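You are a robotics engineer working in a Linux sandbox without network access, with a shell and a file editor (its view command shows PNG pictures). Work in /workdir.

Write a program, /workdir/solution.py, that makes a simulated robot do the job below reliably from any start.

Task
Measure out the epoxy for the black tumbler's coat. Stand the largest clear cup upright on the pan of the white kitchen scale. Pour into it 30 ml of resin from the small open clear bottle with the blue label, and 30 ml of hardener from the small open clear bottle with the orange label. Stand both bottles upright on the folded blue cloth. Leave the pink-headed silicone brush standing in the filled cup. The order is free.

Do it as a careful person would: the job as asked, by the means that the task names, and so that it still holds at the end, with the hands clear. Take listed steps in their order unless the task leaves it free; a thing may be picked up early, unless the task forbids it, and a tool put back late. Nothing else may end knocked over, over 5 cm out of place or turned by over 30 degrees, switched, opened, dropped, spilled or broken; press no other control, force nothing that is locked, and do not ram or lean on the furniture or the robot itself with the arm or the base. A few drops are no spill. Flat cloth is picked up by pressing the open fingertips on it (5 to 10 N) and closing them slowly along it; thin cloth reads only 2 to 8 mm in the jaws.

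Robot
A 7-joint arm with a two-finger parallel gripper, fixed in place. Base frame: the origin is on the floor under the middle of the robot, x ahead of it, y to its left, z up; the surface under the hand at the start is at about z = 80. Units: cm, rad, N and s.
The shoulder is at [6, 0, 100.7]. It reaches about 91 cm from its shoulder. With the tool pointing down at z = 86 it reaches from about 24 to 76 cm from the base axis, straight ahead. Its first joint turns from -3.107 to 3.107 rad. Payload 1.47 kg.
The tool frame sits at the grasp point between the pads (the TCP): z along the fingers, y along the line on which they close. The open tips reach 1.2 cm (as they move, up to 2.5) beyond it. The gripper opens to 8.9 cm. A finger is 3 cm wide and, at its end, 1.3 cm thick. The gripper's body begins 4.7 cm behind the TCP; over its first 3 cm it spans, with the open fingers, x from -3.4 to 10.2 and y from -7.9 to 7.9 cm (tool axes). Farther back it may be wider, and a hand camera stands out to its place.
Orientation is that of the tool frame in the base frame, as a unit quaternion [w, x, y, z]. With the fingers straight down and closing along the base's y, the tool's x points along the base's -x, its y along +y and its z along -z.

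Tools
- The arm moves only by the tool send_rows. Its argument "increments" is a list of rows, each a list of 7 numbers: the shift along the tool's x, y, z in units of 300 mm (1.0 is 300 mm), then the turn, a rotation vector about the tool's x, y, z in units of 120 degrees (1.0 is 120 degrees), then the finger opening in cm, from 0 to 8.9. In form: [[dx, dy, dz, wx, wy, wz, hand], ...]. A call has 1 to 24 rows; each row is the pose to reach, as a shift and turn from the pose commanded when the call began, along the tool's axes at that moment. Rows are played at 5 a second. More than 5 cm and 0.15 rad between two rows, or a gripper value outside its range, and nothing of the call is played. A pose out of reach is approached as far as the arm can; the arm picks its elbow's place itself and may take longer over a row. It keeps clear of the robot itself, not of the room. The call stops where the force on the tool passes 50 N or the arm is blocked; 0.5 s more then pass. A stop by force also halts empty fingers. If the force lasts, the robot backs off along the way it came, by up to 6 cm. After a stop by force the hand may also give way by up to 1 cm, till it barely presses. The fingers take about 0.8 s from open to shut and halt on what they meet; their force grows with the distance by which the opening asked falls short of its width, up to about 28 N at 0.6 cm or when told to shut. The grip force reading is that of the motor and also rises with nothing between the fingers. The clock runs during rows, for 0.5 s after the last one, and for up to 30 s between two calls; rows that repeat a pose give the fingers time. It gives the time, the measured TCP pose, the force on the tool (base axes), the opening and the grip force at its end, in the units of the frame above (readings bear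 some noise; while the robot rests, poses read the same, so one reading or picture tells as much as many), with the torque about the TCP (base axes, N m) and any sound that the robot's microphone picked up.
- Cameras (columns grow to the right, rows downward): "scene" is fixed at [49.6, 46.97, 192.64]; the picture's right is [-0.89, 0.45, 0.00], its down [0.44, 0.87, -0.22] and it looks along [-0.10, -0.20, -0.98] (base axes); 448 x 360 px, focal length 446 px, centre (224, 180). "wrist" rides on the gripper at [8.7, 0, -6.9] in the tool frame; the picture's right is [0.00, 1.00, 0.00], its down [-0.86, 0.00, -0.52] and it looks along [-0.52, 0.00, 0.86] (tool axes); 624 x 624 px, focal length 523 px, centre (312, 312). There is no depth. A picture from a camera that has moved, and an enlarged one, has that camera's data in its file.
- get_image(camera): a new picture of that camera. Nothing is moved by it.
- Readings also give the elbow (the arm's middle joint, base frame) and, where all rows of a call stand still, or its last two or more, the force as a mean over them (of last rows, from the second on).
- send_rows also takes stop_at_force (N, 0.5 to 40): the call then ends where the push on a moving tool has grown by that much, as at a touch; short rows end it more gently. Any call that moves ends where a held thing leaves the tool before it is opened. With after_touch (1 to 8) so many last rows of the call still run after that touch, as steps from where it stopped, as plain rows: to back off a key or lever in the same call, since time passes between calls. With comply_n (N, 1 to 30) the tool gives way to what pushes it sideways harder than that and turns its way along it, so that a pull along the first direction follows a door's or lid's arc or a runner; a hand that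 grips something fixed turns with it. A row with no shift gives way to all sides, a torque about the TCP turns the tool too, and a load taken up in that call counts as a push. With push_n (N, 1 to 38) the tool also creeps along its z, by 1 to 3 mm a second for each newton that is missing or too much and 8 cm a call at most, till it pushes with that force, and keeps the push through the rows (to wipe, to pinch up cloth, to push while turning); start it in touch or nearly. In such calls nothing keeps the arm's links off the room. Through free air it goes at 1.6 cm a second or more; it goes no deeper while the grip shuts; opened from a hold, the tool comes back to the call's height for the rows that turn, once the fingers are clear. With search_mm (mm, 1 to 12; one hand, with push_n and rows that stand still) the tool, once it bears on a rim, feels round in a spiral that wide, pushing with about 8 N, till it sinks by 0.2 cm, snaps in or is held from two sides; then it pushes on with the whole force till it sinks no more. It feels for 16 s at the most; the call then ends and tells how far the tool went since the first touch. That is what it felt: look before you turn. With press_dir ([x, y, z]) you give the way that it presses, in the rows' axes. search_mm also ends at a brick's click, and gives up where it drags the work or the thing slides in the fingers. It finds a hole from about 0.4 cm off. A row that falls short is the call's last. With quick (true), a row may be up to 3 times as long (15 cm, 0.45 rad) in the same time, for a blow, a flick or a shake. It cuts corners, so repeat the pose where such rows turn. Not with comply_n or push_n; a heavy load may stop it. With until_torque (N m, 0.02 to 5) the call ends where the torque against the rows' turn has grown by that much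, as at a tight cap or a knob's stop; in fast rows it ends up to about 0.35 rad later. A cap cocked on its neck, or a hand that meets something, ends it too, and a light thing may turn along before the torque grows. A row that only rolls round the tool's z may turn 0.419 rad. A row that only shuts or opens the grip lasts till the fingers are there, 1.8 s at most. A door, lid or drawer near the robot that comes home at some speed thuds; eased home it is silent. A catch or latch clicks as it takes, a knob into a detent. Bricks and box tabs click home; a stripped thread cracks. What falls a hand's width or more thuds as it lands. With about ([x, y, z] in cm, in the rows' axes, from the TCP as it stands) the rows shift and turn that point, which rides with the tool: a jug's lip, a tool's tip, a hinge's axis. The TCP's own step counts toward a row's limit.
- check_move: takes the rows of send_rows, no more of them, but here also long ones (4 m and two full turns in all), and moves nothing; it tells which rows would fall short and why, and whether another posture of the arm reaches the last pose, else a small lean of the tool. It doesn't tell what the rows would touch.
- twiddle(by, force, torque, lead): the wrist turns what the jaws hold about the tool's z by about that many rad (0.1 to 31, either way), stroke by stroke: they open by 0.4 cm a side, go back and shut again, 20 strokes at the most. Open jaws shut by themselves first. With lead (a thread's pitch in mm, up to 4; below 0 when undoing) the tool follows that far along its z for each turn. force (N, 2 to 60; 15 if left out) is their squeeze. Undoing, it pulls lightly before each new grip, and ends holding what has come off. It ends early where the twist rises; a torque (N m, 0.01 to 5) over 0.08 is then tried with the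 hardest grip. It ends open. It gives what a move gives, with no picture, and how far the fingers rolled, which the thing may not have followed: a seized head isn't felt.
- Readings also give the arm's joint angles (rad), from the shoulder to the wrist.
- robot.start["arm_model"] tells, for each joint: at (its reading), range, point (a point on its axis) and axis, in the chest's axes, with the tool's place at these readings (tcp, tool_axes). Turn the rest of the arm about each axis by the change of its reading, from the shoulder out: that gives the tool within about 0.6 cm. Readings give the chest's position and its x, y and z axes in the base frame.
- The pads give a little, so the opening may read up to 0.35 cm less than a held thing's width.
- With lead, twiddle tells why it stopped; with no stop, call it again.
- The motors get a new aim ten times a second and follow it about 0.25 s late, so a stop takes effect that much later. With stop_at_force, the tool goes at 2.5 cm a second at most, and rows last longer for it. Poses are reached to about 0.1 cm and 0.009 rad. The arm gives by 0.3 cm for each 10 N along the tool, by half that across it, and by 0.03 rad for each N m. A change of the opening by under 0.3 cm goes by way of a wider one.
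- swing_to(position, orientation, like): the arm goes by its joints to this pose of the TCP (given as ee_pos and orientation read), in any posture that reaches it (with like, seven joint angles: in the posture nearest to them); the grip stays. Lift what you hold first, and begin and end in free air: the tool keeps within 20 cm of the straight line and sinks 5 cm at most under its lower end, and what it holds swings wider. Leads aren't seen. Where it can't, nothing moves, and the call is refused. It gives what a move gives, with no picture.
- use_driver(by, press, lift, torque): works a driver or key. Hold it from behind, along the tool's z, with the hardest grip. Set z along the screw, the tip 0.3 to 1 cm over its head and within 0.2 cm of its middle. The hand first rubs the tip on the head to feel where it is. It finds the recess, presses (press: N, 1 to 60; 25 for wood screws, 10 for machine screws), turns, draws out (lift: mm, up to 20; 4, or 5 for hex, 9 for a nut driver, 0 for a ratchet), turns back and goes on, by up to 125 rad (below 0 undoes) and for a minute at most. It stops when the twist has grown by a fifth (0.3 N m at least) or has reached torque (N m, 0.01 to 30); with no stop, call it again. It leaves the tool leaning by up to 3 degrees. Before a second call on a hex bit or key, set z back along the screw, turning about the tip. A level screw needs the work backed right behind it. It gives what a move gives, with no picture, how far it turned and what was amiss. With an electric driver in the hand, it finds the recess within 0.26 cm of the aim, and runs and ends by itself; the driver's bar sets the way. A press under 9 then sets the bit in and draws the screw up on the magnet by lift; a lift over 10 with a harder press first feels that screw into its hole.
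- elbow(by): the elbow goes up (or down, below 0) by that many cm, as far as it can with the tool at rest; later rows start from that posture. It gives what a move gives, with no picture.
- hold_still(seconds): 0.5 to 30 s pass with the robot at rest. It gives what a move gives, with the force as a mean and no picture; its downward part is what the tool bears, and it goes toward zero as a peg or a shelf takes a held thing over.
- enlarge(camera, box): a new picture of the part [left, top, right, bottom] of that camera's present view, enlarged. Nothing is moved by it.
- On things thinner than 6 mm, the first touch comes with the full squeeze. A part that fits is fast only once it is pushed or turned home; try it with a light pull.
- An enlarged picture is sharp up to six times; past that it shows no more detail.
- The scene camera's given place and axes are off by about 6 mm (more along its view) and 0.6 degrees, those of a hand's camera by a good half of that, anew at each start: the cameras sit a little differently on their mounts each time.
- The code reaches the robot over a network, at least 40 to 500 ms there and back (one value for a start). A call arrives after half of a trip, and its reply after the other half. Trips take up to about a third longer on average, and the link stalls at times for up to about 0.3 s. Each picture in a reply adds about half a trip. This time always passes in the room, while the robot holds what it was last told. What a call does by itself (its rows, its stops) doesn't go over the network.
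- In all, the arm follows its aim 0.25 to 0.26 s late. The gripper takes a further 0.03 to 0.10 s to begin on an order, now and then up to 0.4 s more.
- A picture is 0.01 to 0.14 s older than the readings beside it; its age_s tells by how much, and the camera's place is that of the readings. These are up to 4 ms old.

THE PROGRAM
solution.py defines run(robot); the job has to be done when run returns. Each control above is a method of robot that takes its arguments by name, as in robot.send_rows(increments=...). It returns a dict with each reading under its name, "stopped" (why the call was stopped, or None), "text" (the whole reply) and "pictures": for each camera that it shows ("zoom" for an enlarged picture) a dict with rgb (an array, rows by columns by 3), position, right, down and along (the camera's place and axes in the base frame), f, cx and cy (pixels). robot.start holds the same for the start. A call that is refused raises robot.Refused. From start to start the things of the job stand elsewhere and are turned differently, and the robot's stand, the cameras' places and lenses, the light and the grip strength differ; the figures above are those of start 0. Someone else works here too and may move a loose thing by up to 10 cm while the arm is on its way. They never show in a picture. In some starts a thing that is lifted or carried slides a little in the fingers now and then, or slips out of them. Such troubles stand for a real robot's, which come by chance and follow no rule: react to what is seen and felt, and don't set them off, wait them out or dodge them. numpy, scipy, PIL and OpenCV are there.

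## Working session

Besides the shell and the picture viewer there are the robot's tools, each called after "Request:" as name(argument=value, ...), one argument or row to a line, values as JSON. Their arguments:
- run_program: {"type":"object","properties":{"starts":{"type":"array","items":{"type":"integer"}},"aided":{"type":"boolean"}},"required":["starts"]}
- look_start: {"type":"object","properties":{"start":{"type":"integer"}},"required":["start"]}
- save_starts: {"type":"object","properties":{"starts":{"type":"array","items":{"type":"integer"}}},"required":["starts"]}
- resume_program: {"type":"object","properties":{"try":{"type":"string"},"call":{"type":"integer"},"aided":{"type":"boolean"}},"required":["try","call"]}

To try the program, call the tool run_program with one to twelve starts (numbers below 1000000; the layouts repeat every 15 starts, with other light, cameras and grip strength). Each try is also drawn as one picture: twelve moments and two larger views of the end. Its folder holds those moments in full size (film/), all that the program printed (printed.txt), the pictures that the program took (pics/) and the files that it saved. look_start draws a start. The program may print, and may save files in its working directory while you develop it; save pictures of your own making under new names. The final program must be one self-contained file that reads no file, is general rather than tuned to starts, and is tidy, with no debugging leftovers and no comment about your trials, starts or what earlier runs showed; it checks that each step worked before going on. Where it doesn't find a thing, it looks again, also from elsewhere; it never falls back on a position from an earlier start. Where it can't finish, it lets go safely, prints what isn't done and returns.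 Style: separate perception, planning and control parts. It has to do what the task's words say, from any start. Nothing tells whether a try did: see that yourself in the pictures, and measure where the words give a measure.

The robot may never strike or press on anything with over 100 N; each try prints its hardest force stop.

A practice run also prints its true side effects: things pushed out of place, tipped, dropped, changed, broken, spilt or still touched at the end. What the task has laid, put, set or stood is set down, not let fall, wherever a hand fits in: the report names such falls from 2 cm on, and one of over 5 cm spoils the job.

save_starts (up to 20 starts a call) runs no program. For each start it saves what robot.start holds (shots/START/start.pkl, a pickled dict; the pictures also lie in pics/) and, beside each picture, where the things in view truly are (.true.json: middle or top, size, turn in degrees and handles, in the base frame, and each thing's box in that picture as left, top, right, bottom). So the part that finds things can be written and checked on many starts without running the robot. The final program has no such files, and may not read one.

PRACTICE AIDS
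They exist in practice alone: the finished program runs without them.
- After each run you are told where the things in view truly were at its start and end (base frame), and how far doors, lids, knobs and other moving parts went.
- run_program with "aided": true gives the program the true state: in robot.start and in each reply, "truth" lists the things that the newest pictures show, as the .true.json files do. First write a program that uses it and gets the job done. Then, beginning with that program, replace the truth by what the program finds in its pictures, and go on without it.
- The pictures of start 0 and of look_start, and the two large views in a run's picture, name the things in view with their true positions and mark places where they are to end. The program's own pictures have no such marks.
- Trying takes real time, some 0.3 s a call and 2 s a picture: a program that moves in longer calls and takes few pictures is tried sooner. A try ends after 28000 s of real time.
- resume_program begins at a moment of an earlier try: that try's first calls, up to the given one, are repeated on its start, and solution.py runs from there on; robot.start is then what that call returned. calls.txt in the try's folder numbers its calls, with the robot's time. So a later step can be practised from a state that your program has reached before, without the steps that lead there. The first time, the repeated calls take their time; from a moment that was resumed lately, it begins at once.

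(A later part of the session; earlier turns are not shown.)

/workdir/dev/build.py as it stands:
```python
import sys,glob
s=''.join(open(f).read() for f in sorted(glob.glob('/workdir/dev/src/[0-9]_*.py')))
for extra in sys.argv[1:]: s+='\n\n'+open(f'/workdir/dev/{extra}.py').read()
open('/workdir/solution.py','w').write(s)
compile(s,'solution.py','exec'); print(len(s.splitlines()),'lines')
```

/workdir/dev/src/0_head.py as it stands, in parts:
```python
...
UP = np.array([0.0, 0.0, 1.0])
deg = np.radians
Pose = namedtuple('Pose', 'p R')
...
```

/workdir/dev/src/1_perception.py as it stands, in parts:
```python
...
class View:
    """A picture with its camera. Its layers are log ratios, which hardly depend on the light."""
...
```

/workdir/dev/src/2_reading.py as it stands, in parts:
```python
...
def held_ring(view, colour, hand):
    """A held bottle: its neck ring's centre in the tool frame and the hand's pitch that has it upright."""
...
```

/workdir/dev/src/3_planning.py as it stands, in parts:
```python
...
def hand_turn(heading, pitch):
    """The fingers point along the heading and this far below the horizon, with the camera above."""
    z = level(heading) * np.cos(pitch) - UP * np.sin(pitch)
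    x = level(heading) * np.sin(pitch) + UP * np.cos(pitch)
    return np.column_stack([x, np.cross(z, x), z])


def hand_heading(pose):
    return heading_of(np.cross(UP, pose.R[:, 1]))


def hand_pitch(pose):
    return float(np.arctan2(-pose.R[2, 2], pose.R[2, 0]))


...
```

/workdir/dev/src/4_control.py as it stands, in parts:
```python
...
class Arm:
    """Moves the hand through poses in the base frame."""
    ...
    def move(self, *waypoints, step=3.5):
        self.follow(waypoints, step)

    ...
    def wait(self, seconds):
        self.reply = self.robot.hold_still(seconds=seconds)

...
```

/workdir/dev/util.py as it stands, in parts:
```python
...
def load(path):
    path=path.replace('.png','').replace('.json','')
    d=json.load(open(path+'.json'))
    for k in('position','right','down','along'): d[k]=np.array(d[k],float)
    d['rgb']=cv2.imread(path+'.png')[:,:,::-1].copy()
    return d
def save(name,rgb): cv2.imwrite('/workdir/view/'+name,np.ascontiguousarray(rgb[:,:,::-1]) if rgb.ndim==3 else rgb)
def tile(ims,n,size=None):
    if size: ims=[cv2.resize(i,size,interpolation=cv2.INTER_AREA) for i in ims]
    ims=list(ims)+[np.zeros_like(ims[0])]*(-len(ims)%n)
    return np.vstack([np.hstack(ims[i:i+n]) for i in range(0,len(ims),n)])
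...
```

```bash
cd /workdir; grep -v -E "check " runs/013_start40/log.txt | awk '/#128/{f=1} f' | cut -c1-165 | sed -e 's/ q=\[.*\]//' | head -150
```

```text
  #128 send_ n=4 t=226.3 p=[50.13, 4.52, 92.15] o=7.54 F=[0.3, -0.6, -0.2]  
  #129 send_ n=1 t=227.2 p=[50.24, 4.47, 91.97] o=7.54 F=[1.2, -0.5, 0.8]  
> drift hardener
  #130 image wrist
    saw hardener [53.61 11.41 80.  ] s=0.98 err=0.09 (of ('hardener',)) 0.2s
< drift [-0.05 -0.07  0.  ]
  #131 send_ n=3 t=228.9 p=[51.6, 7.1, 90.16] o=7.54 F=[0.8, -0.8, -0.3]  
  #132 send_ n=1 t=229.7 p=[51.41, 7.26, 90.13] o=7.54 F=[0.7, -0.2, -0.9]  
> drift hardener
  #133 image wrist
    saw hardener [53.59 11.41 80.  ] s=0.98 err=0.09 (of ('hardener',)) 0.2s
< drift [-0.07 -0.07  0.  ]
  #134 send_ n=4 t=231.6 p=[53.69, 11.53, 87.63] o=7.54 F=[-0.6, 1.1, -0.3]  
  #135 send_ n=1 t=232.4 p=[53.46, 11.45, 87.5] o=7.54 F=[0.4, 0.5, 0.4]  
> take hardener
  #136 send_ n=2 t=234.4 p=[53.46, 11.44, 87.51] o=5.13 F=[-0.2, -0.7, 0.0]  
  #137 image wrist
> bottle_hold
< bottle_hold Hold(point=array([ 4.21,  0.  , -2.4 ]), pitch=np.float64(0.5235987755982988))
> lift
  #138 send_ n=2 t=235.7 p=[53.56, 11.46, 89.36] o=5.13 F=[-0.3, -0.1, -2.0]  
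  #139 send_ n=7 t=237.8 p=[53.66, 11.33, 102.99] o=0.01 F=[-0.6, -0.8, 0.1] stopped in row 7: the held thing left the 
> make_safe
  #140 hold_ n=0 t=239.0 p=[53.65, 11.32, 102.88] o=0.01 F=[-0.1, -0.2, -0.3]  
  #141 send_ n=2 t=240.6 p=[53.65, 11.32, 102.88] o=7.65 F=[0.5, -1.0, -1.3]  
  #142 send_ n=5 t=242.2 p=[50.04, 4.42, 107.3] o=7.65 F=[-0.3, -0.3, 0.6]  
  #143 swing n=0 t=245.2 p=[16.48, 50.27, 112.01] o=7.65 F=[-0.4, -0.5, 0.4]  
  #144 send_ n=2 t=247.2 p=[16.4, 50.3, 112.04] o=8.85 F=[-0.1, 0.7, -0.3]  
  #145 image wrist
    saw cloth [17.61 56.2  82.  ] s=0.99 err=0.11 | resin [13.   55.48 82.  ] s=0.71 err=0.08  2.4s
> cup_is_on_pan
  #146 swing_to REFUSED it found no way there; nothing moved
  #147 send_ n=9 t=252.7 p=[35.35, 28.46, 105.95] o=8.85 F=[-0.6, 0.4, 0.1]  
  #148 image wrist
    saw cup [42.91 35.9  81.8 ] s=0.83 err=0.01 | scale [43.11 36.02 81.8 ] s=0.92 err=0.16  1.8s
< cup_is_on_pan True
> weigh
< weigh 44
> take_bottle hardener
  #149 swing n=0 t=256.6 p=[47.81, 10.0, 106.03] o=8.85 F=[-0.1, 0.5, 0.3]  
  #150 elbow n=0 t=257.9 p=[47.79, 10.0, 105.99] o=8.85 F=[0.5, 0.3, 0.0]  
  #151 image wrist
    saw brush [66.02  8.21 80.  ] s=0.29 err=0.07 | hardener [53.65 11.64 80.  ] s=1.00 err=0.06  2.0s
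> choose hardener
< choose (array([53.65, 11.64, 87.5 ]), 50, 0.0)
  #153 send_ n=9 t=263.0 p=[50.0, 4.77, 104.98] o=7.59 F=[0.0, -0.3, -0.3]  
> drift hardener
  #154 image wrist
    saw hardener [53.65 11.58 80.  ] s=0.92 err=0.05 (of ('hardener',)) 0.4s
< drift [-0.   -0.05  0.  ]
  #155 send_ n=4 t=265.1 p=[50.05, 4.34, 92.09] o=7.59 F=[0.0, -0.6, -0.7]  
  #156 send_ n=1 t=265.9 p=[50.23, 4.7, 92.02] o=7.59 F=[0.4, -0.4, 0.6]  
> drift hardener
  #157 image wrist
    saw hardener [53.63 11.57 80.  ] s=0.98 err=0.04 (of ('hardener',)) 0.3s
< drift [-0.02 -0.06  0.  ]
  #158 send_ n=3 t=267.8 p=[51.76, 7.18, 90.15] o=7.59 F=[0.9, -1.1, 0.4]  
  #159 send_ n=1 t=268.7 p=[51.54, 7.51, 90.17] o=7.59 F=[-0.6, -0.2, -0.1]  
> drift hardener
  #160 image wrist
    saw hardener [53.62 11.58 80.  ] s=0.98 err=0.03 (of ('hardener',)) 0.2s
< drift [-0.04 -0.06  0.  ]
  #161 send_ n=4 t=270.6 p=[53.63, 11.57, 87.49] o=7.59 F=[0.2, 0.1, 0.1]  
> take hardener
  #162 send_ n=2 t=272.5 p=[53.64, 11.61, 87.49] o=5.01 F=[0.4, 0.1, 0.0]  
  #163 image wrist
> bottle_hold
< bottle_hold Hold(point=array([ 4.19,  0.  , -2.48]), pitch=np.float64(0.5235987755982988))
> lift
    TRUE fast hardener bottle [53.6 11.6 86.9] -> [53.7 11.6 88.8] 139.0 0
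  #164 send_ n=2 t=273.9 p=[53.74, 11.6, 89.4] o=5.01 F=[0.0, -0.1, -1.7]  
    TRUE fast hardener bottle [53.7 11.6 88.8] -> [ 53.7  11.6 104.7] 139.0 0
  #165 send_ n=7 t=275.9 p=[53.68, 11.61, 105.25] o=5.01 F=[0.2, -0.5, -1.1]  
< take_bottle Hold(point=array([ 4.19,  0.  , -2.48]), pitch=np.float64(0.5235987755982988))
> come_to_cup
    TRUE fast hardener bottle [ 53.7  11.6 104.7] -> [39.7 26.3 99.5] 147.0 3
  #167 send_ n=9 t=278.5 p=[39.73, 26.45, 100.56] o=5.01 F=[0.3, -0.4, -1.7]  
  #168 image wrist
    saw cup [42.96 35.94 81.8 ] s=0.69 err=0.07 (of ('cup',)) 0.7s
> bottle_hold
< bottle_hold Hold(point=array([ 3.58, -0.  , -2.61]), pitch=np.float64(0.7944901801985991))
< come_to_cup (array([42.96, 35.94, 81.8 ]), np.float64(1.2590891838442873), Hold(point=array([ 3.58, -0.  , -2.61]), pitch=np.float64(0.7944901801985991)))
    TRUE fast hardener bottle [39.7 26.3 99.5] -> [40.2 27.5 94.7] 163.0 94
  #169 send_ n=19 t=284.0 p=[40.56, 28.45, 94.45] o=5.01 F=[0.4, -0.4, -1.3]  
    TRUE fast hardener bottle [40.2 27.5 94.7] -> [40.7 28.7 94.7] 163.0 93
  #170 send_ n=24 t=289.4 p=[41.0, 29.71, 94.48] o=5.01 F=[1.0, -0.4, -1.4]  
> read_tilted 80.14264705882353 41 89
  #171 image wrist
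    TRUE fast hardener bottle [40.7 28.7 94.7] -> [40.2 27.4 95.1] 162.0 89
  #172 send_ n=1 t=290.9 p=[40.54, 28.42, 94.9] o=5.01 F=[-0.1, 0.3, -1.7]  
  #173 image wrist
  #174 send_ n=1 t=292.3 p=[40.69, 28.52, 94.86] o=5.01 F=[0.1, -0.7, -0.1]  
    TRUE fast hardener bottle [40.4 27.5 95.1] -> [39.9 26.7 95.1] 157.0 71
  #175 send_ n=5 t=294.1 p=[40.26, 27.71, 95.3] o=5.01 F=[-0.1, 0.6, -1.3]  
  #176 image wrist
    TRUE fast hardener bottle [39.9 26.7 95.2] -> [40.2 27.7 95.3] 163.0 94
  #177 send_ n=5 t=296.2 p=[40.5, 28.63, 95.01] o=5.01 F=[-0.4, -0.2, -1.7]  
    TRUE fast hardener bottle [40.2 27.7 95.3] -> [39.8 26.  95.7] 155.0 61
  #178 send_ n=7 t=298.4 p=[40.08, 26.94, 96.02] o=5.01 F=[0.2, -0.3, -0.7]  
  #179 image wrist
    TRUE fast hardener bottle [39.8 26.  95.7] -> [40.4 27.5 95.2] 163.0 93
  #180 send_ n=7 t=301.1 p=[40.68, 28.52, 94.99] o=5.01 F=[-0.1, -0.1, -1.1]  
    TRUE fast hardener bottle [40.4 27.5 95.2] -> [39.3 25.  97.5] 151.0 43
  #181 send_ n=11 t=304.1 p=[39.6, 25.82, 98.1] o=5.01 F=[0.0, -0.1, -1.4]  
  #182 image wrist
    TRUE fast hardener bottle [39.3 25.  97.5] -> [40.3 27.6 95. ] 163.0 93
  #183 send_ n=11 t=307.5 p=[40.61, 28.57, 94.75] o=5.01 F=[0.1, 1.0, -0.9]  
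    TRUE fast hardener bottle [40.3 27.6 95. ] -> [ 39.6  25.1 100. ] 148.0 13
  #184 send_ n=17 t=311.6 p=[39.75, 25.55, 100.99] o=5.01 F=[0.6, 0.3, -0.7]  
> make_safe
  #185 hold_ n=0 t=312.7 p=[39.74, 25.53, 101.01] o=5.01 F=[-0.4, 0.3, -1.1]  
    TRUE fast hardener bottle [ 39.6  25.1 100. ] -> [ 39.7  25.1 103.9] 148.0 13
  #186 send_ n=2 t=313.8 p=[39.83, 25.48, 104.91] o=5.01 F=[-0.1, 0.0, -0.2]  
    TRUE fast hardener bottle [ 39.7  25.1 103.9] -> [53.3 11.6 90.3] 139.0 3
  #187 send_ n=13 t=317.0 p=[53.37, 11.73, 91.34] o=5.01 F=[0.5, 0.2, -0.7]  
    TRUE fast hardener bottle [53.3 11.6 90.3] -> [53.4 11.6 87. ] 139.0 3
  #188 send_ n=17 t=320.1 p=[53.44, 11.71, 88.03] o=5.01 F=[-0.5, 0.4, 0.3] stopped in row 12: the force on the tool ch
  #189 send_ n=2 t=321.5 p=[53.44, 11.71, 88.03] o=7.6 F=[-0.3, 0.2, 0.3]  
  #190 send_ n=5 t=323.1 p=[50.01, 4.81, 92.58] o=7.6 F=[-0.1, 0.7, 0.2]  
  #191 send_ n=4 t=324.6 p=[49.89, 4.89, 105.23] o=7.6 F=[0.2, 0.3, 0.5]  
  #192 swing n=0 t=327.6 p=[16.44, 50.28, 112.06] o=7.6 F=[-0.6, 0.7, 0.5]  
  #193 send_ n=2 t=329.6 p=[16.38, 50.33, 111.97] o=8.87 F=[0.0, -0.2, -0.7]  
  #194 image wrist
    saw cloth [17.62 56.21 82.  ] s=0.99 err=0.12 | resin [12.98 55.46 82.  ] s=0.71 err=0.06  2.2s
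> cup_is_on_pan
  #195 swing_to REFUSED it found no way there; nothing moved
  #196 send_ n=9 t=335.1 p=[35.51, 28.56, 106.09] o=8.87 F=[0.6, -0.7, -0.5]  
  #197 image wrist
    saw cup [42.89 35.9  81.8 ] s=0.72 err=0.01 | scale [43.1  36.01 81.8 ] s=0.93 err=0.15  2.1s
< cup_is_on_pan True
> weigh
< weigh 97
> take_bottle hardener
  #198 swing n=0 t=340.3 p=[47.75, 10.23, 106.01] o=8.87 F=[-0.8, 0.2, -0.6]  
  #199 elbow n=0 t=341.6 p=[47.75, 10.26, 106.0] o=8.87 F=[0.0, -0.8, 0.4]  
  #200 image wrist
    saw brush [65.99  8.24 80.  ] s=0.29 err=0.11 | hardener [53.55 11.87 80.  ] s=1.00 err=0.09  1.9s
> choose hardener
< choose (array([53.55, 11.87, 87.5 ]), 50, 0.0)
  #202 send_ n=9 t=347.5 p=[50.2, 4.73, 105.03] o=7.58 F=[0.7, -0.2, -0.2]  
> drift hardener
  #203 image wrist
    saw hardener [53.55 11.85 80.  ] s=0.92 err=0.07 (of ('hardener',)) 0.4s
< drift [ 0.   -0.02  0.  ]
  #204 send_ n=4 t=349.6 p=[50.09, 5.11, 91.73] o=7.58 F=[0.8, 0.3, 0.3]  
  #205 send_ n=1 t=350.4 p=[50.14, 4.81, 92.12] o=7.58 F=[0.8, -0.7, 0.8]  
> drift hardener
  #206 image wrist
    saw hardener [53.54 11.81 80.  ] s=0.98 err=0.04 (of ('hardener',)) 0.1s
< drift [-0.02 -0.07  0.  ]
```

View /workdir/runs/013_start40/film.png

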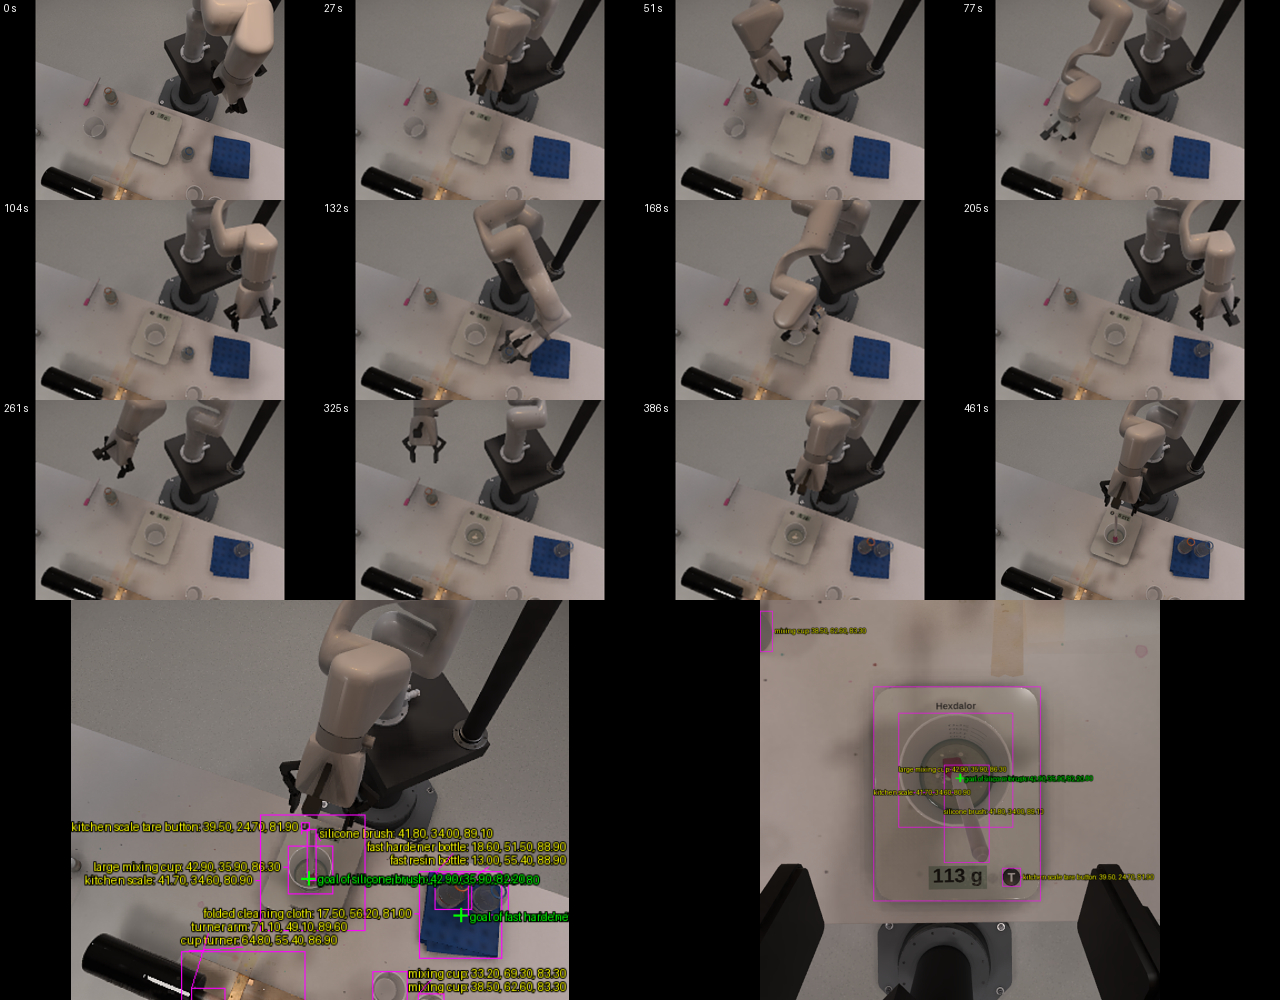

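```bash
cd /workdir; grep -v -E "check " runs/013_start36/log.txt | awk '/> take_bottle hardener/{f=1} f' | awk '/> take hardener/{f=1} f' | cut -c1-165 | sed -e 's/ q=\[.*\]//' | head -60; for s in 30 31 36 40; do grep -E "< bottle_hold" runs/013_start$s/log.txt | uniq | cut -c14-120; done
```

```text
> take hardener
  #134 send_ n=2 t=231.1 p=[72.07, 7.2, 87.48] o=5.04 F=[0.2, -0.8, -0.9]  
  #135 image wrist
> bottle_hold
< bottle_hold Hold(point=array([ 4.2 ,  0.  , -2.48]), pitch=np.float64(0.5235987755982988))
> lift
    TRUE fast hardener bottle [72.1  7.2 86.9] -> [72.1  7.2 88.9] -75.0 0
  #136 send_ n=2 t=232.6 p=[72.07, 7.22, 89.52] o=5.04 F=[0.1, -0.2, -1.2]  
    TRUE fast hardener bottle [72.1  7.2 88.9] -> [ 72.1   7.2 104.4] -75.0 0
  #137 send_ n=7 t=234.7 p=[72.09, 7.18, 104.97] o=5.04 F=[0.4, -0.1, -1.0]  
< take_bottle Hold(point=array([ 4.2 ,  0.  , -2.48]), pitch=np.float64(0.5235987755982988))
> come_to_cup
    TRUE fast hardener bottle [ 72.1   7.1 104.4] -> [39.6 19.7 99.7] -62.0 0
  #139 send_ n=13 t=238.1 p=[39.65, 19.72, 100.34] o=5.04 F=[-0.3, -0.1, -1.9]  
  #140 image wrist
    saw cup [43.25 29.32 81.8 ] s=0.72 err=0.15 (of ('cup',)) 0.9s
> bottle_hold
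< bottle_hold Hold(point=array([ 4.2 ,  0.  , -2.48]), pitch=np.float64(0.5235987755982988))
< come_to_cup (array([43.25, 29.32, 81.8 ]), np.float64(1.2200592374223413), Hold(point=array([ 4.2 ,  0.  , -2.48]), pitch=np.float64(0.5235987755982988)))
    TRUE fast hardener bottle [39.6 19.7 99.7] -> [40.3 21.2 94. ] -28.0 80
  #141 send_ n=17 t=243.6 p=[40.52, 21.74, 94.04] o=5.04 F=[-0.5, -1.1, -1.1]  
    TRUE fast hardener bottle [40.3 21.2 94. ] -> [40.6 22.2 93.5] -28.0 80
  #142 send_ n=24 t=249.1 p=[40.77, 22.72, 93.56] o=5.04 F=[0.5, 0.4, -1.5]  
> read_tilted 80.14264705882353 41 89
  #143 image wrist
< read_tilted 44
POUR tilt=89.1 shown=44 poured=0 onset=89.1
> bottle_hold
< bottle_hold Hold(point=array([ 4.2 ,  0.  , -2.48]), pitch=np.float64(0.5235987755982988))
  #144 send_ n=24 t=255.1 p=[40.84, 22.61, 93.82] o=5.04 F=[0.0, 0.1, -1.0]  
  #145 send_ n=1 t=256.0 p=[40.8, 22.75, 93.71] o=5.04 F=[1.2, -0.3, -1.2]  
> read_tilted 84.78529411764706 41 89
  #146 image wrist
< read_tilted 69
POUR tilt=93.8 shown=69 poured=25 onset=77.2
> bottle_hold
< bottle_hold Hold(point=array([ 4.2 ,  0.  , -2.48]), pitch=np.float64(0.5235987755982988))
  #147 send_ n=24 t=262.1 p=[40.88, 22.71, 93.49] o=5.04 F=[0.0, -1.3, -1.2]  
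  #148 send_ n=1 t=262.9 p=[40.74, 22.68, 93.57] o=5.04 F=[0.3, -0.5, -0.9]  
> read_tilted 74.55429411764706 66 114
  #149 image wrist
< read_tilted 69
POUR tilt=83.6 shown=69 poured=25 onset=79.8
> bottle_hold
< bottle_hold Hold(point=array([ 4.2 ,  0.  , -2.48]), pitch=np.float64(0.5235987755982988))
  #150 send_ n=24 t=269.0 p=[40.85, 22.72, 93.39] o=5.04 F=[-0.7, -0.1, -1.0]  
> read_tilted 77.15417647058824 66 114
  #151 image wrist
< read_tilted 69
POUR tilt=86.2 shown=69 poured=25 onset=82.4
> bottle_hold
< bottle_hold Hold(point=array([ 4.2 ,  0.  , -2.48]), pitch=np.float64(0.5235987755982988))
  #152 send_ n=24 t=275.1 p=[40.88, 22.64, 93.56] o=5.04 F=[0.0, 0.2, -0.1]  
> read_tilted 79.75405882352942 66 114
  #153 image wrist
< read_tilted 71
POUR tilt=88.8 shown=71 poured=27 onset=83.3
> bottle_hold
< bottle_hold Hold(point=array([ 4.2 ,  0.  , -2.48]), pitch=np.float64(0.5235987755982988))
  #154 send_ n=24 t=281.2 p=[40.74, 22.68, 93.55] o=5.04 F=[0.1, 0.2, -1.3]  
 Hold(point=array([ 3.96,  0.  , -2.41]), pitch=np.float64(0.5235987755982988))
 Hold(point=array([ 4.12, -0.  , -2.43]), pitch=np.float64(0.5235987755982988))
 Hold(point=array([ 4.23, -0.  , -2.34]), pitch=np.float64(0.5235987755982988))
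 Hold(point=array([ 4.04,  0.  , -2.4 ]), pitch=np.float64(0.5235987755982988))
 Hold(point=array([ 4.2,  0. , -2.4]), pitch=np.float64(0.5235987755982988))
 Hold(point=array([ 4.04, -0.  , -2.36]), pitch=np.float64(0.5235987755982988))
 Hold(point=array([ 4.19, -0.  , -2.33]), pitch=np.float64(0.5235987755982988))
 Hold(point=array([ 4.18,  0.  , -2.36]), pitch=np.float64(0.5235987755982988))
 Hold(point=array([ 4.2 ,  0.  , -2.48]), pitch=np.float64(0.5235987755982988))
 Hold(point=array([ 4.26, -0.  , -2.46]), pitch=np.float64(0.5235987755982988))
 Hold(point=array([ 4.21,  0.  , -2.4 ]), pitch=np.float64(0.5235987755982988))
 Hold(point=array([ 4.19,  0.  , -2.48]), pitch=np.float64(0.5235987755982988))
 Hold(point=array([ 3.58, -0.  , -2.61]), pitch=np.float64(0.7944901801985991))
 Hold(point=array([ 4.3 ,  0.  , -2.52]), pitch=np.float64(0.5235987755982988))
```

```bash
cd /workdir; grep -E "saw|Setback|bottle_is_on" runs/013_start30/log.txt | awk '/bottle_is_on_cloth hardener/{f=1} f' | grep -E "cloth|hardener" | cut -c1-200 | head -20
```

```text
> bottle_is_on_cloth hardener
    saw resin [18.61 58.65 82.  ] s=0.81 err=0.05 | hardener [22.13 52.85 82.  ] s=1.00 err=0.06  2.4s
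    saw resin [18.71 58.6  82.  ] s=0.75 err=0.11 | hardener [22.16 52.84 82.  ] s=1.00 err=0.07  2.0s
    saw resin [18.64 58.65 82.  ] s=0.65 err=0.06 | hardener [22.14 52.87 82.  ] s=1.00 err=0.08  2.4s
    saw resin [18.65 58.62 82.  ] s=0.75 err=0.05 | hardener [22.1  52.87 82.  ] s=1.00 err=0.07  2.4s
    saw cloth [20.72 57.58 82.  ] s=1.00 err=0.29 | resin [18.58 58.58 82.  ] s=0.81 err=0.03 | hardener [22.13 52.85 82.  ] s=1.00 err=0.06  1.6s
    saw cloth [21.46 57.3  82.  ] s=0.98 err=0.50 | hardener [22.17 52.81 82.  ] s=1.00 err=0.07 | cup [50.48 36.03 81.8 ] s=0.72 err=0.08  1.9s
    saw resin [18.65 58.67 82.  ] s=0.79 err=0.09 | hardener [22.15 52.87 82.  ] s=1.00 err=0.09  1.4s
    saw resin [18.7  58.59 82.  ] s=0.71 err=0.10 | hardener [22.15 52.84 82.  ] s=1.00 err=0.07  1.6s
    saw resin [18.6  58.68 82.  ] s=0.69 err=0.08 | hardener [22.13 52.87 82.  ] s=1.00 err=0.07  2.3s
    saw resin [18.67 58.62 82.  ] s=0.73 err=0.07 | hardener [22.12 52.86 82.  ] s=1.00 err=0.07  2.7s
> bottle_is_on_cloth hardener
    saw resin [18.62 58.64 82.  ] s=0.81 err=0.05 | hardener [22.13 52.84 82.  ] s=1.00 err=0.05  2.4s
    saw resin [18.71 58.59 82.  ] s=0.71 err=0.11 | hardener [22.16 52.85 82.  ] s=1.00 err=0.07  2.8s
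    saw resin [18.61 58.64 82.  ] s=0.65 err=0.04 | hardener [22.13 52.82 82.  ] s=1.00 err=0.04  2.8s
    saw resin [18.68 58.6  82.  ] s=0.71 err=0.08 | hardener [22.12 52.85 82.  ] s=1.00 err=0.06  2.6s
    saw cloth [20.72 57.56 82.  ] s=1.00 err=0.28 | resin [18.55 58.56 82.  ] s=0.79 err=0.06 | hardener [22.1  52.84 82.  ] s=1.00 err=0.04  3.0s
    saw cloth [21.46 57.29 82.  ] s=0.98 err=0.51 | hardener [22.16 52.81 82.  ] s=1.00 err=0.06 | cup [50.47 36.04 81.8 ] s=0.69 err=0.08  2.7s
    saw cloth [21.03 57.57 82.  ] s=0.99 err=0.08 | resin [18.62 58.64 82.  ] s=0.81 err=0.04 | hardener [22.13 52.83 82.  ] s=1.00 err=0.05  2.3s
    saw cloth [21.1  57.42 82.  ] s=0.99 err=0.13 | resin [18.68 58.53 82.  ] s=0.52 err=0.11 | hardener [22.11 52.83 82.  ] s=1.00 err=0.03  1.4s
```

View /workdir/runs/013_start30/film.png

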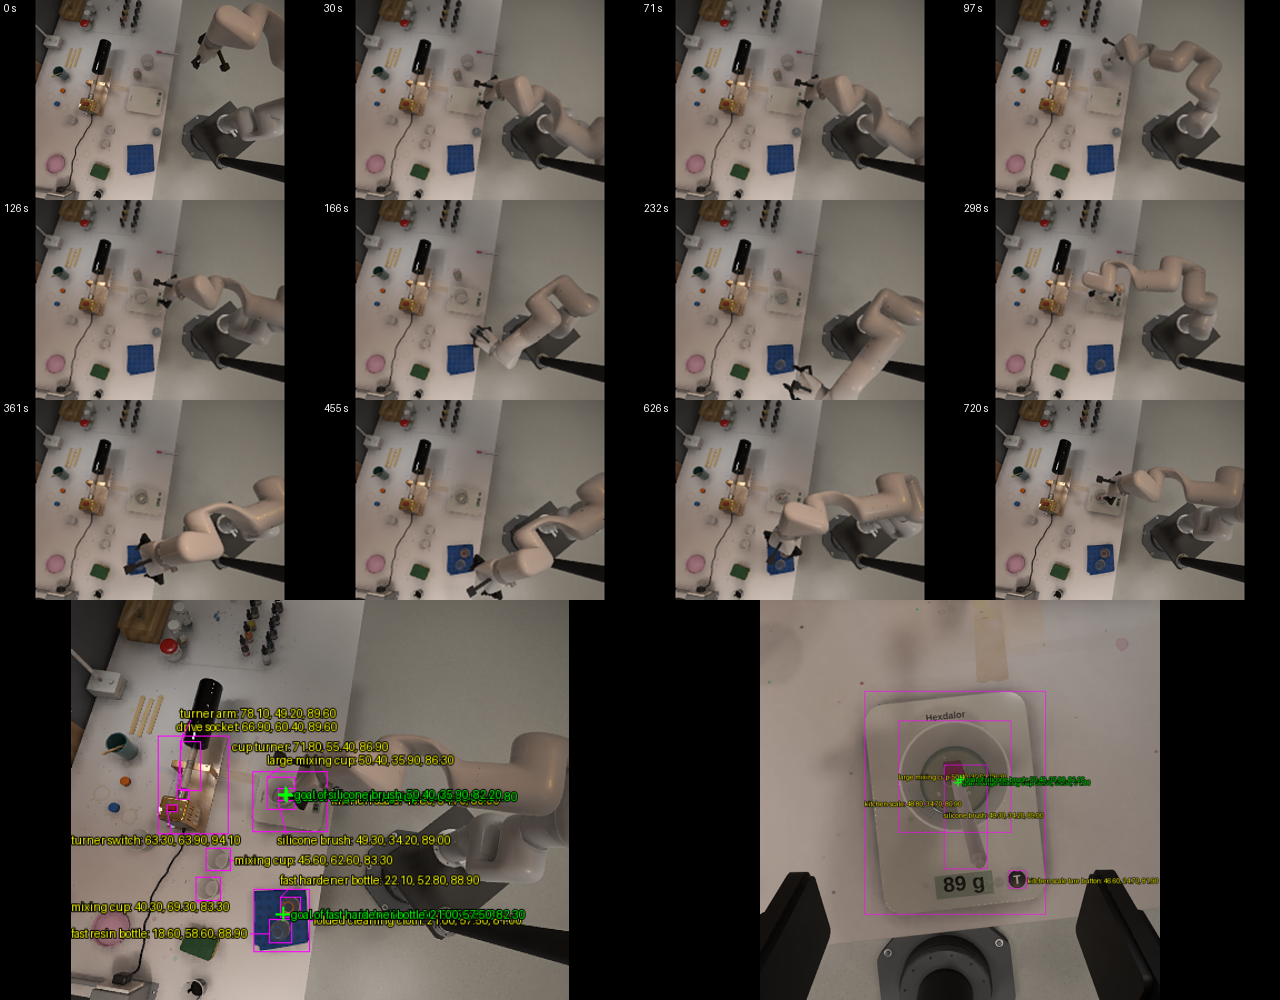

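```bash
cd /workdir; cat > dev/exp1.py <<'E'
import json
def run(robot):
    arm=Arm(robot); arm.order=0
    def pic(tag):
        r=robot.get_image(camera='wrist'); v=View(r['pictures']['wrist'])
        t=[x for x in r.get('truth',[]) if 'hardener' in x['name'] or 'cup' in x['name']]
        print(tag,r['time_s'],held_ring(v,'orange',arm.pose),np.degrees(hand_pitch(arm.pose)))
        json.dump([r['ee_pos'],r['orientation'],r.get('truth')],open(f'truth_{tag}.json','w'))
    if robot.start['time_s']>270:
        pic('a'); p=arm.pose
        for d in (20,45):
            arm.move(Pose(p.p,hand_turn(hand_heading(p),deg(30+d)))); pic(f'b{d}')
    else:
        pic('a'); arm.wait(2); pic('b'); robot.get_image(camera='scene')
        p=arm.pose
        arm.move(Pose(p.p+UP*0.6,hand_turn(hand_heading(p),hand_pitch(p)-deg(10)))); arm.wait(1); pic('c')
E
python3 dev/build.py exp1; sed -n '141,143p' runs/013_start36/calls.txt; sed -n '166,168p' runs/013_start40/calls.txt
```

```text
1321 lines
141 262.9 s send_rows
142 263.1 s get_image
143 269.0 s send_rows
166 292.3 s send_rows
167 294.1 s send_rows
168 294.2 s get_image
```

Request:
resume_program(
  try="013_start40",
  call=167,
  aided=true,
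)

```text
start 40: the program crashed; ended at 272 s after 1 calls; force stops 0; side effects: hardener bottle tipped; hardener bottle is still touched; picture: runs/014_start40/film.png
truly, at the start (base frame, cm): large mixing cup middle [64.3, 22.5, 84.5], turned 78.0 degrees; kitchen scale pan top [43.0, 35.9, 81.8], turned -45.0 degrees; fast resin bottle middle [34.0, 47.9, 86.9], turned -18.0 degrees; folded cleaning cloth middle [17.5, 56.2, 81.0], turned 145.0 degrees; fast hardener bottle middle [53.6, 11.5, 86.9], turned 131.0 degrees; silicone brush middle [60.6, 2.7, 80.5], turned -45.0 degrees; big cup top [64.3, 22.5, 80.4], turned 78.0 degrees; kitchen scale middle [41.7, 34.6, 80.9], turned -45.0 degrees; kitchen scale tare button middle [39.5, 24.7, 81.9], slid to -0.0 (shut 0.0, open 0.2)
truly, at the end (base frame, cm): large mixing cup middle [42.9, 35.9, 86.3], turned 120.0 degrees; kitchen scale pan top [43.0, 35.9, 81.8], turned -45.0 degrees; fast resin bottle middle [13.0, 55.5, 88.9], turned 9.0 degrees; folded cleaning cloth middle [17.5, 56.2, 81.0], turned 145.0 degrees; fast hardener bottle middle [40.1, 27.2, 94.6], turned 157.0 degrees; silicone brush middle [60.6, 2.7, 80.5], turned -45.0 degrees; big cup top [42.9, 35.9, 82.2], turned 120.0 degrees; kitchen scale tare button middle [39.5, 24.7, 81.9], slid to -0.0 (shut 0.0, open 0.2); kitchen scale middle [41.7, 34.6, 80.9], turned -45.0 degrees; mixing cup middle [38.5, 62.6, 83.3], turned -49.0 degrees; cup turner middle [64.8, 55.4, 86.9], turned -45.0 degrees; turner arm middle [71.1, 49.1, 89.6], turned 135.0 degrees; black tumbler middle [78.9, 41.3, 89.5], turned 135.0 degrees; mixing cup middle [33.2, 69.3, 83.3], turned -63.0 degrees
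truly, parts that move: kitchen scale tare button slides from 0 (shut) to 2 (open) mm: -0 at the start, -0 to -0 on the way, -0 at the end; drive socket turns from 0 (shut) to 360 (open) degrees: 0 at the start, 0 to 0 on the way, 0 at the end
Traceback (most recent call last):
  File "solution.py", line 1315, in run
    pic('a'); p=arm.pose
    ~~~^^^^^
  File "solution.py", line 1312, in pic
    print(tag,r['time_s'],held_ring(v,'orange',arm.pose),np.degrees(hand_pitch(arm.pose)))
              ~^^^^^^^^^^
KeyError: 'time_s'
```

Request:
resume_program(
  try="013_start36",
  call=142,
  aided=true,
)

```text
start 36: the program crashed; ended at 246 s after 1 calls; force stops 0; side effects: hardener bottle tipped; hardener bottle is still touched; picture: runs/015_start36/film.png
truly, at the start (base frame, cm): large mixing cup middle [60.3, 16.1, 84.5], turned -69.0 degrees; kitchen scale pan top [43.0, 28.9, 81.8], turned -45.0 degrees; fast resin bottle middle [22.0, 35.5, 86.9], turned 171.0 degrees; folded cleaning cloth middle [11.2, 50.0, 81.0], turned -42.0 degrees; fast hardener bottle middle [72.1, 7.2, 86.9], turned -75.0 degrees; silicone brush middle [60.6, -4.4, 80.5], turned -45.0 degrees; big cup top [60.3, 16.1, 80.4], turned -69.0 degrees
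truly, at the end (base frame, cm): large mixing cup middle [43.1, 29.1, 86.3], turned -46.0 degrees; kitchen scale pan top [43.0, 28.9, 81.8], turned -45.0 degrees; fast resin bottle middle [11.8, 54.4, 88.9], turned -171.0 degrees; folded cleaning cloth middle [11.2, 50.0, 81.0], turned -42.0 degrees; fast hardener bottle middle [40.6, 22.1, 93.4], turned -34.0 degrees; silicone brush middle [60.6, -4.4, 80.5], turned -45.0 degrees; big cup top [43.1, 29.1, 82.2], turned -46.0 degrees; kitchen scale tare button middle [39.5, 17.6, 81.9], slid to -0.0 (shut 0.0, open 0.2); kitchen scale middle [41.7, 27.6, 80.9], turned -45.0 degrees; mixing cup middle [38.5, 55.5, 83.3], turned -48.0 degrees; drive socket middle [59.9, 53.3, 89.6], turned to 0.0 degrees (shut 0.0, open 360.0); cup turner middle [64.7, 48.3, 86.9], turned -45.0 degrees; turner arm middle [71.0, 42.1, 89.6], turned 135.0 degrees; black tumbler middle [78.9, 34.3, 89.5], turned 135.0 degrees; mixing cup middle [33.2, 62.2, 83.3], turned -63.0 degrees
truly, parts that move: turner switch turns from -12 (shut) to 12 (open) degrees: -12 at the start, -12 to -12 on the way, -12 at the end; drive socket turns from 0 (shut) to 360 (open) degrees: 0 at the start, 0 to 0 on the way, 0 at the end; kitchen scale tare button slides from 0 (shut) to 2 (open) mm: -0 at the start, -0 to -0 on the way, -0 at the end
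Traceback (most recent call last):
  File "solution.py", line 1319, in run
    pic('a'); arm.wait(2); pic('b'); robot.get_image(camera='scene')
    ~~~^^^^^
  File "solution.py", line 1312, in pic
    print(tag,r['time_s'],held_ring(v,'orange',arm.pose),np.degrees(hand_pitch(arm.pose)))
              ~^^^^^^^^^^
KeyError: 'time_s'
```

```bash
cd /workdir; ls runs/014_start40/pics runs/015_start36/pics; mkdir -p dev/data; cp -r runs/014_start40/pics dev/data/014; cp -r runs/015_start36/pics dev/data/015; python3 - <<'E'
import sys; sys.path.insert(0,'dev')
from util import *
fs=[sorted(glob.glob(f'runs/{r}/pics/*wrist.png'))[-1] for r in ('014_start40','015_start36')]
save('a.png',tile([cv2.imread(f)[:,:,::-1] for f in fs],2))
E
sed -n '134,142p' runs/013_start36/calls.txt;  sed -n '158,166p' runs/013_start40/calls.txt
```

```text
runs/014_start40/pics:
201_wrist.json
201_wrist.png

runs/015_start36/pics:
172_wrist.json
172_wrist.png
173_wrist.json
173_wrist.png
134 243.6 s send_rows
135 249.1 s send_rows
136 249.2 s get_image
137 255.1 s send_rows
138 256.0 s send_rows
139 256.1 s get_image
140 262.1 s send_rows
141 262.9 s send_rows
142 263.1 s get_image
158 276.1 s check_move
159 278.5 s send_rows
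160 278.6 s get_image
161 284.0 s send_rows
162 289.4 s send_rows
163 289.6 s get_image
164 290.9 s send_rows
165 291.1 s get_image
166 292.3 s send_rows
```

View /workdir/view/a.png

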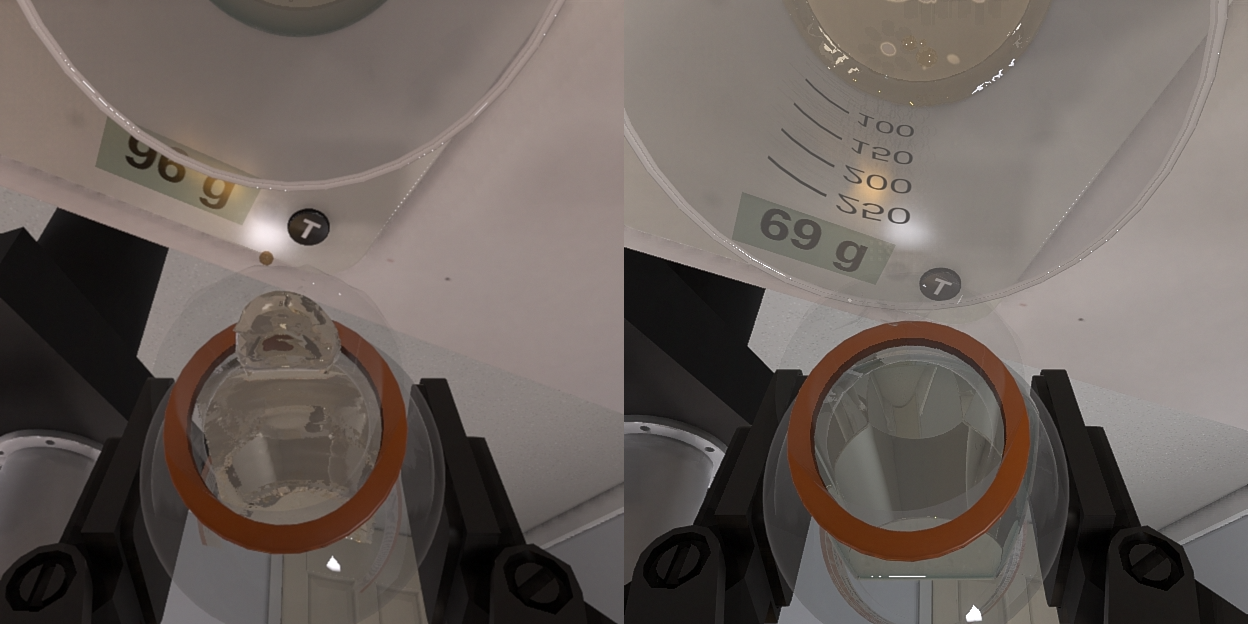

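```bash
cd /workdir; sed -i "s/print(tag,r\['time_s'\],/print(tag,/; s/robot.start\['time_s'\]>270/robot.start['ee_pos'][2]>98/" dev/exp1.py; python3 dev/build.py exp1
```

```text
1321 lines
```

Request:
resume_program(
  try="013_start36",
  call=135,
  aided=true,
)

```text
start 36: the program crashed; ended at 232 s after 1 calls; force stops 0; side effects: hardener bottle tipped; hardener bottle is still touched; picture: runs/016_start36/film.png
truly, at the start (base frame, cm): large mixing cup middle [60.3, 16.1, 84.5], turned -69.0 degrees; kitchen scale pan top [43.0, 28.9, 81.8], turned -45.0 degrees; fast resin bottle middle [22.0, 35.5, 86.9], turned 171.0 degrees; folded cleaning cloth middle [11.2, 50.0, 81.0], turned -42.0 degrees; fast hardener bottle middle [72.1, 7.2, 86.9], turned -75.0 degrees; silicone brush middle [60.6, -4.4, 80.5], turned -45.0 degrees; big cup top [60.3, 16.1, 80.4], turned -69.0 degrees
truly, at the end (base frame, cm): large mixing cup middle [43.1, 29.1, 86.3], turned -46.0 degrees; kitchen scale pan top [43.0, 28.9, 81.8], turned -45.0 degrees; fast resin bottle middle [11.8, 54.4, 88.9], turned -171.0 degrees; folded cleaning cloth middle [11.2, 50.0, 81.0], turned -42.0 degrees; fast hardener bottle middle [40.6, 22.1, 93.5], turned -29.0 degrees; silicone brush middle [60.6, -4.4, 80.5], turned -45.0 degrees; big cup top [43.1, 29.1, 82.2], turned -46.0 degrees; kitchen scale tare button middle [39.5, 17.6, 81.9], slid to -0.0 (shut 0.0, open 0.2); kitchen scale middle [41.7, 27.6, 80.9], turned -45.0 degrees; mixing cup middle [38.5, 55.5, 83.3], turned -48.0 degrees; drive socket middle [59.9, 53.3, 89.6], turned to 0.0 degrees (shut 0.0, open 360.0); cup turner middle [64.7, 48.3, 86.9], turned -45.0 degrees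; turner arm middle [71.0, 42.1, 89.6], turned 135.0 degrees; black tumbler middle [78.9, 34.3, 89.5], turned 135.0 degrees; mixing cup middle [33.2, 62.2, 83.3], turned -63.0 degrees
truly, parts that move: turner switch turns from -12 (shut) to 12 (open) degrees: -12 at the start, -12 to -12 on the way, -12 at the end; drive socket turns from 0 (shut) to 360 (open) degrees: 0 at the start, 0 to 0 on the way, 0 at the end; kitchen scale tare button slides from 0 (shut) to 2 (open) mm: -0 at the start, -0 to -0 on the way, -0 at the end
a (array([ 4.24876651, -0.30325525, -2.25530977]), np.float64(0.5199338210423852)) 110.06866405772766
Traceback (most recent call last):
  File "solution.py", line 1319, in run
    pic('a'); arm.wait(2); pic('b'); robot.get_image(camera='scene')
    ~~~^^^^^
  File "solution.py", line 1313, in pic
    json.dump([r['ee_pos'],r['orientation'],r.get('truth')],open(f'truth_{tag}.json','w'))
               ~^^^^^^^^^^
KeyError: 'ee_pos'
```

Request:
resume_program(
  try="013_start40",
  call=159,
  aided=true,
)

```text
start 40: the program crashed; ended at 257 s after 1 calls; force stops 0; side effects: hardener bottle is still touched; picture: runs/017_start40/film.png
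truly, at the start (base frame, cm): large mixing cup middle [64.3, 22.5, 84.5], turned 78.0 degrees; kitchen scale pan top [43.0, 35.9, 81.8], turned -45.0 degrees; fast resin bottle middle [34.0, 47.9, 86.9], turned -18.0 degrees; folded cleaning cloth middle [17.5, 56.2, 81.0], turned 145.0 degrees; fast hardener bottle middle [53.6, 11.5, 86.9], turned 131.0 degrees; silicone brush middle [60.6, 2.7, 80.5], turned -45.0 degrees; big cup top [64.3, 22.5, 80.4], turned 78.0 degrees; kitchen scale middle [41.7, 34.6, 80.9], turned -45.0 degrees; kitchen scale tare button middle [39.5, 24.7, 81.9], slid to -0.0 (shut 0.0, open 0.2)
truly, at the end (base frame, cm): large mixing cup middle [42.9, 35.9, 86.3], turned 120.0 degrees; kitchen scale pan top [43.0, 35.9, 81.8], turned -45.0 degrees; fast resin bottle middle [13.0, 55.5, 88.9], turned 9.0 degrees; folded cleaning cloth middle [17.5, 56.2, 81.0], turned 145.0 degrees; fast hardener bottle middle [39.9, 27.0, 99.8], turned 147.0 degrees; silicone brush middle [60.6, 2.7, 80.5], turned -45.0 degrees; big cup top [42.9, 35.9, 82.2], turned 120.0 degrees; kitchen scale tare button middle [39.5, 24.7, 81.9], slid to -0.0 (shut 0.0, open 0.2); kitchen scale middle [41.7, 34.6, 80.9], turned -45.0 degrees; mixing cup middle [38.5, 62.6, 83.3], turned -49.0 degrees; drive socket middle [59.9, 60.3, 89.6], turned to 0.0 degrees (shut 0.0, open 360.0); turner arm middle [71.1, 49.1, 89.6], turned 135.0 degrees; cup turner middle [64.8, 55.4, 86.9], turned -45.0 degrees; black tumbler middle [78.9, 41.3, 89.5], turned 135.0 degrees
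truly, parts that move: kitchen scale tare button slides from 0 (shut) to 2 (open) mm: -0 at the start, -0 to -0 on the way, -0 at the end; drive socket turns from 0 (shut) to 360 (open) degrees: 0 at the start, 0 to 0 on the way, 0 at the end
a (array([ 4.31622899, -0.33572872, -2.22774216]), np.float64(0.5646029488563657)) 29.92093487575259
Traceback (most recent call last):
  File "solution.py", line 1315, in run
    pic('a'); p=arm.pose
    ~~~^^^^^
  File "solution.py", line 1313, in pic
    json.dump([r['ee_pos'],r['orientation'],r.get('truth')],open(f'truth_{tag}.json','w'))
               ~^^^^^^^^^^
KeyError: 'ee_pos'
```

```bash
cd /workdir; cp -r runs/016_start36/pics dev/data/016; cp -r runs/017_start40/pics dev/data/017; ls dev/data/016 dev/data/017 | grep png; python3 - <<'E'
import sys; sys.path.insert(0,'dev')
from util import *
fs=sorted(glob.glob('dev/data/016/*wrist.png'))[-3:]+sorted(glob.glob('dev/data/017/*wrist.png'))[-3:]
save('a.png',tile([cv2.imread(f)[:,:,::-1] for f in fs],3,(500,500)))
for t in 'abc':
    d=json.load(open(f'runs/016_start36/truth_{t}.json')); print([x for x in d[2] if 'hardener' in x['name'] or x['name'] in('big cup','large mixing cup')] if t=='a' else '')
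E
```

```text
165_wrist.png
192_wrist.pngTraceback (most recent call last):
  File "<stdin>", line 6, in <module>
FileNotFoundError: [Errno 2] No such file or directory: 'runs/016_start36/truth_a.json'
```

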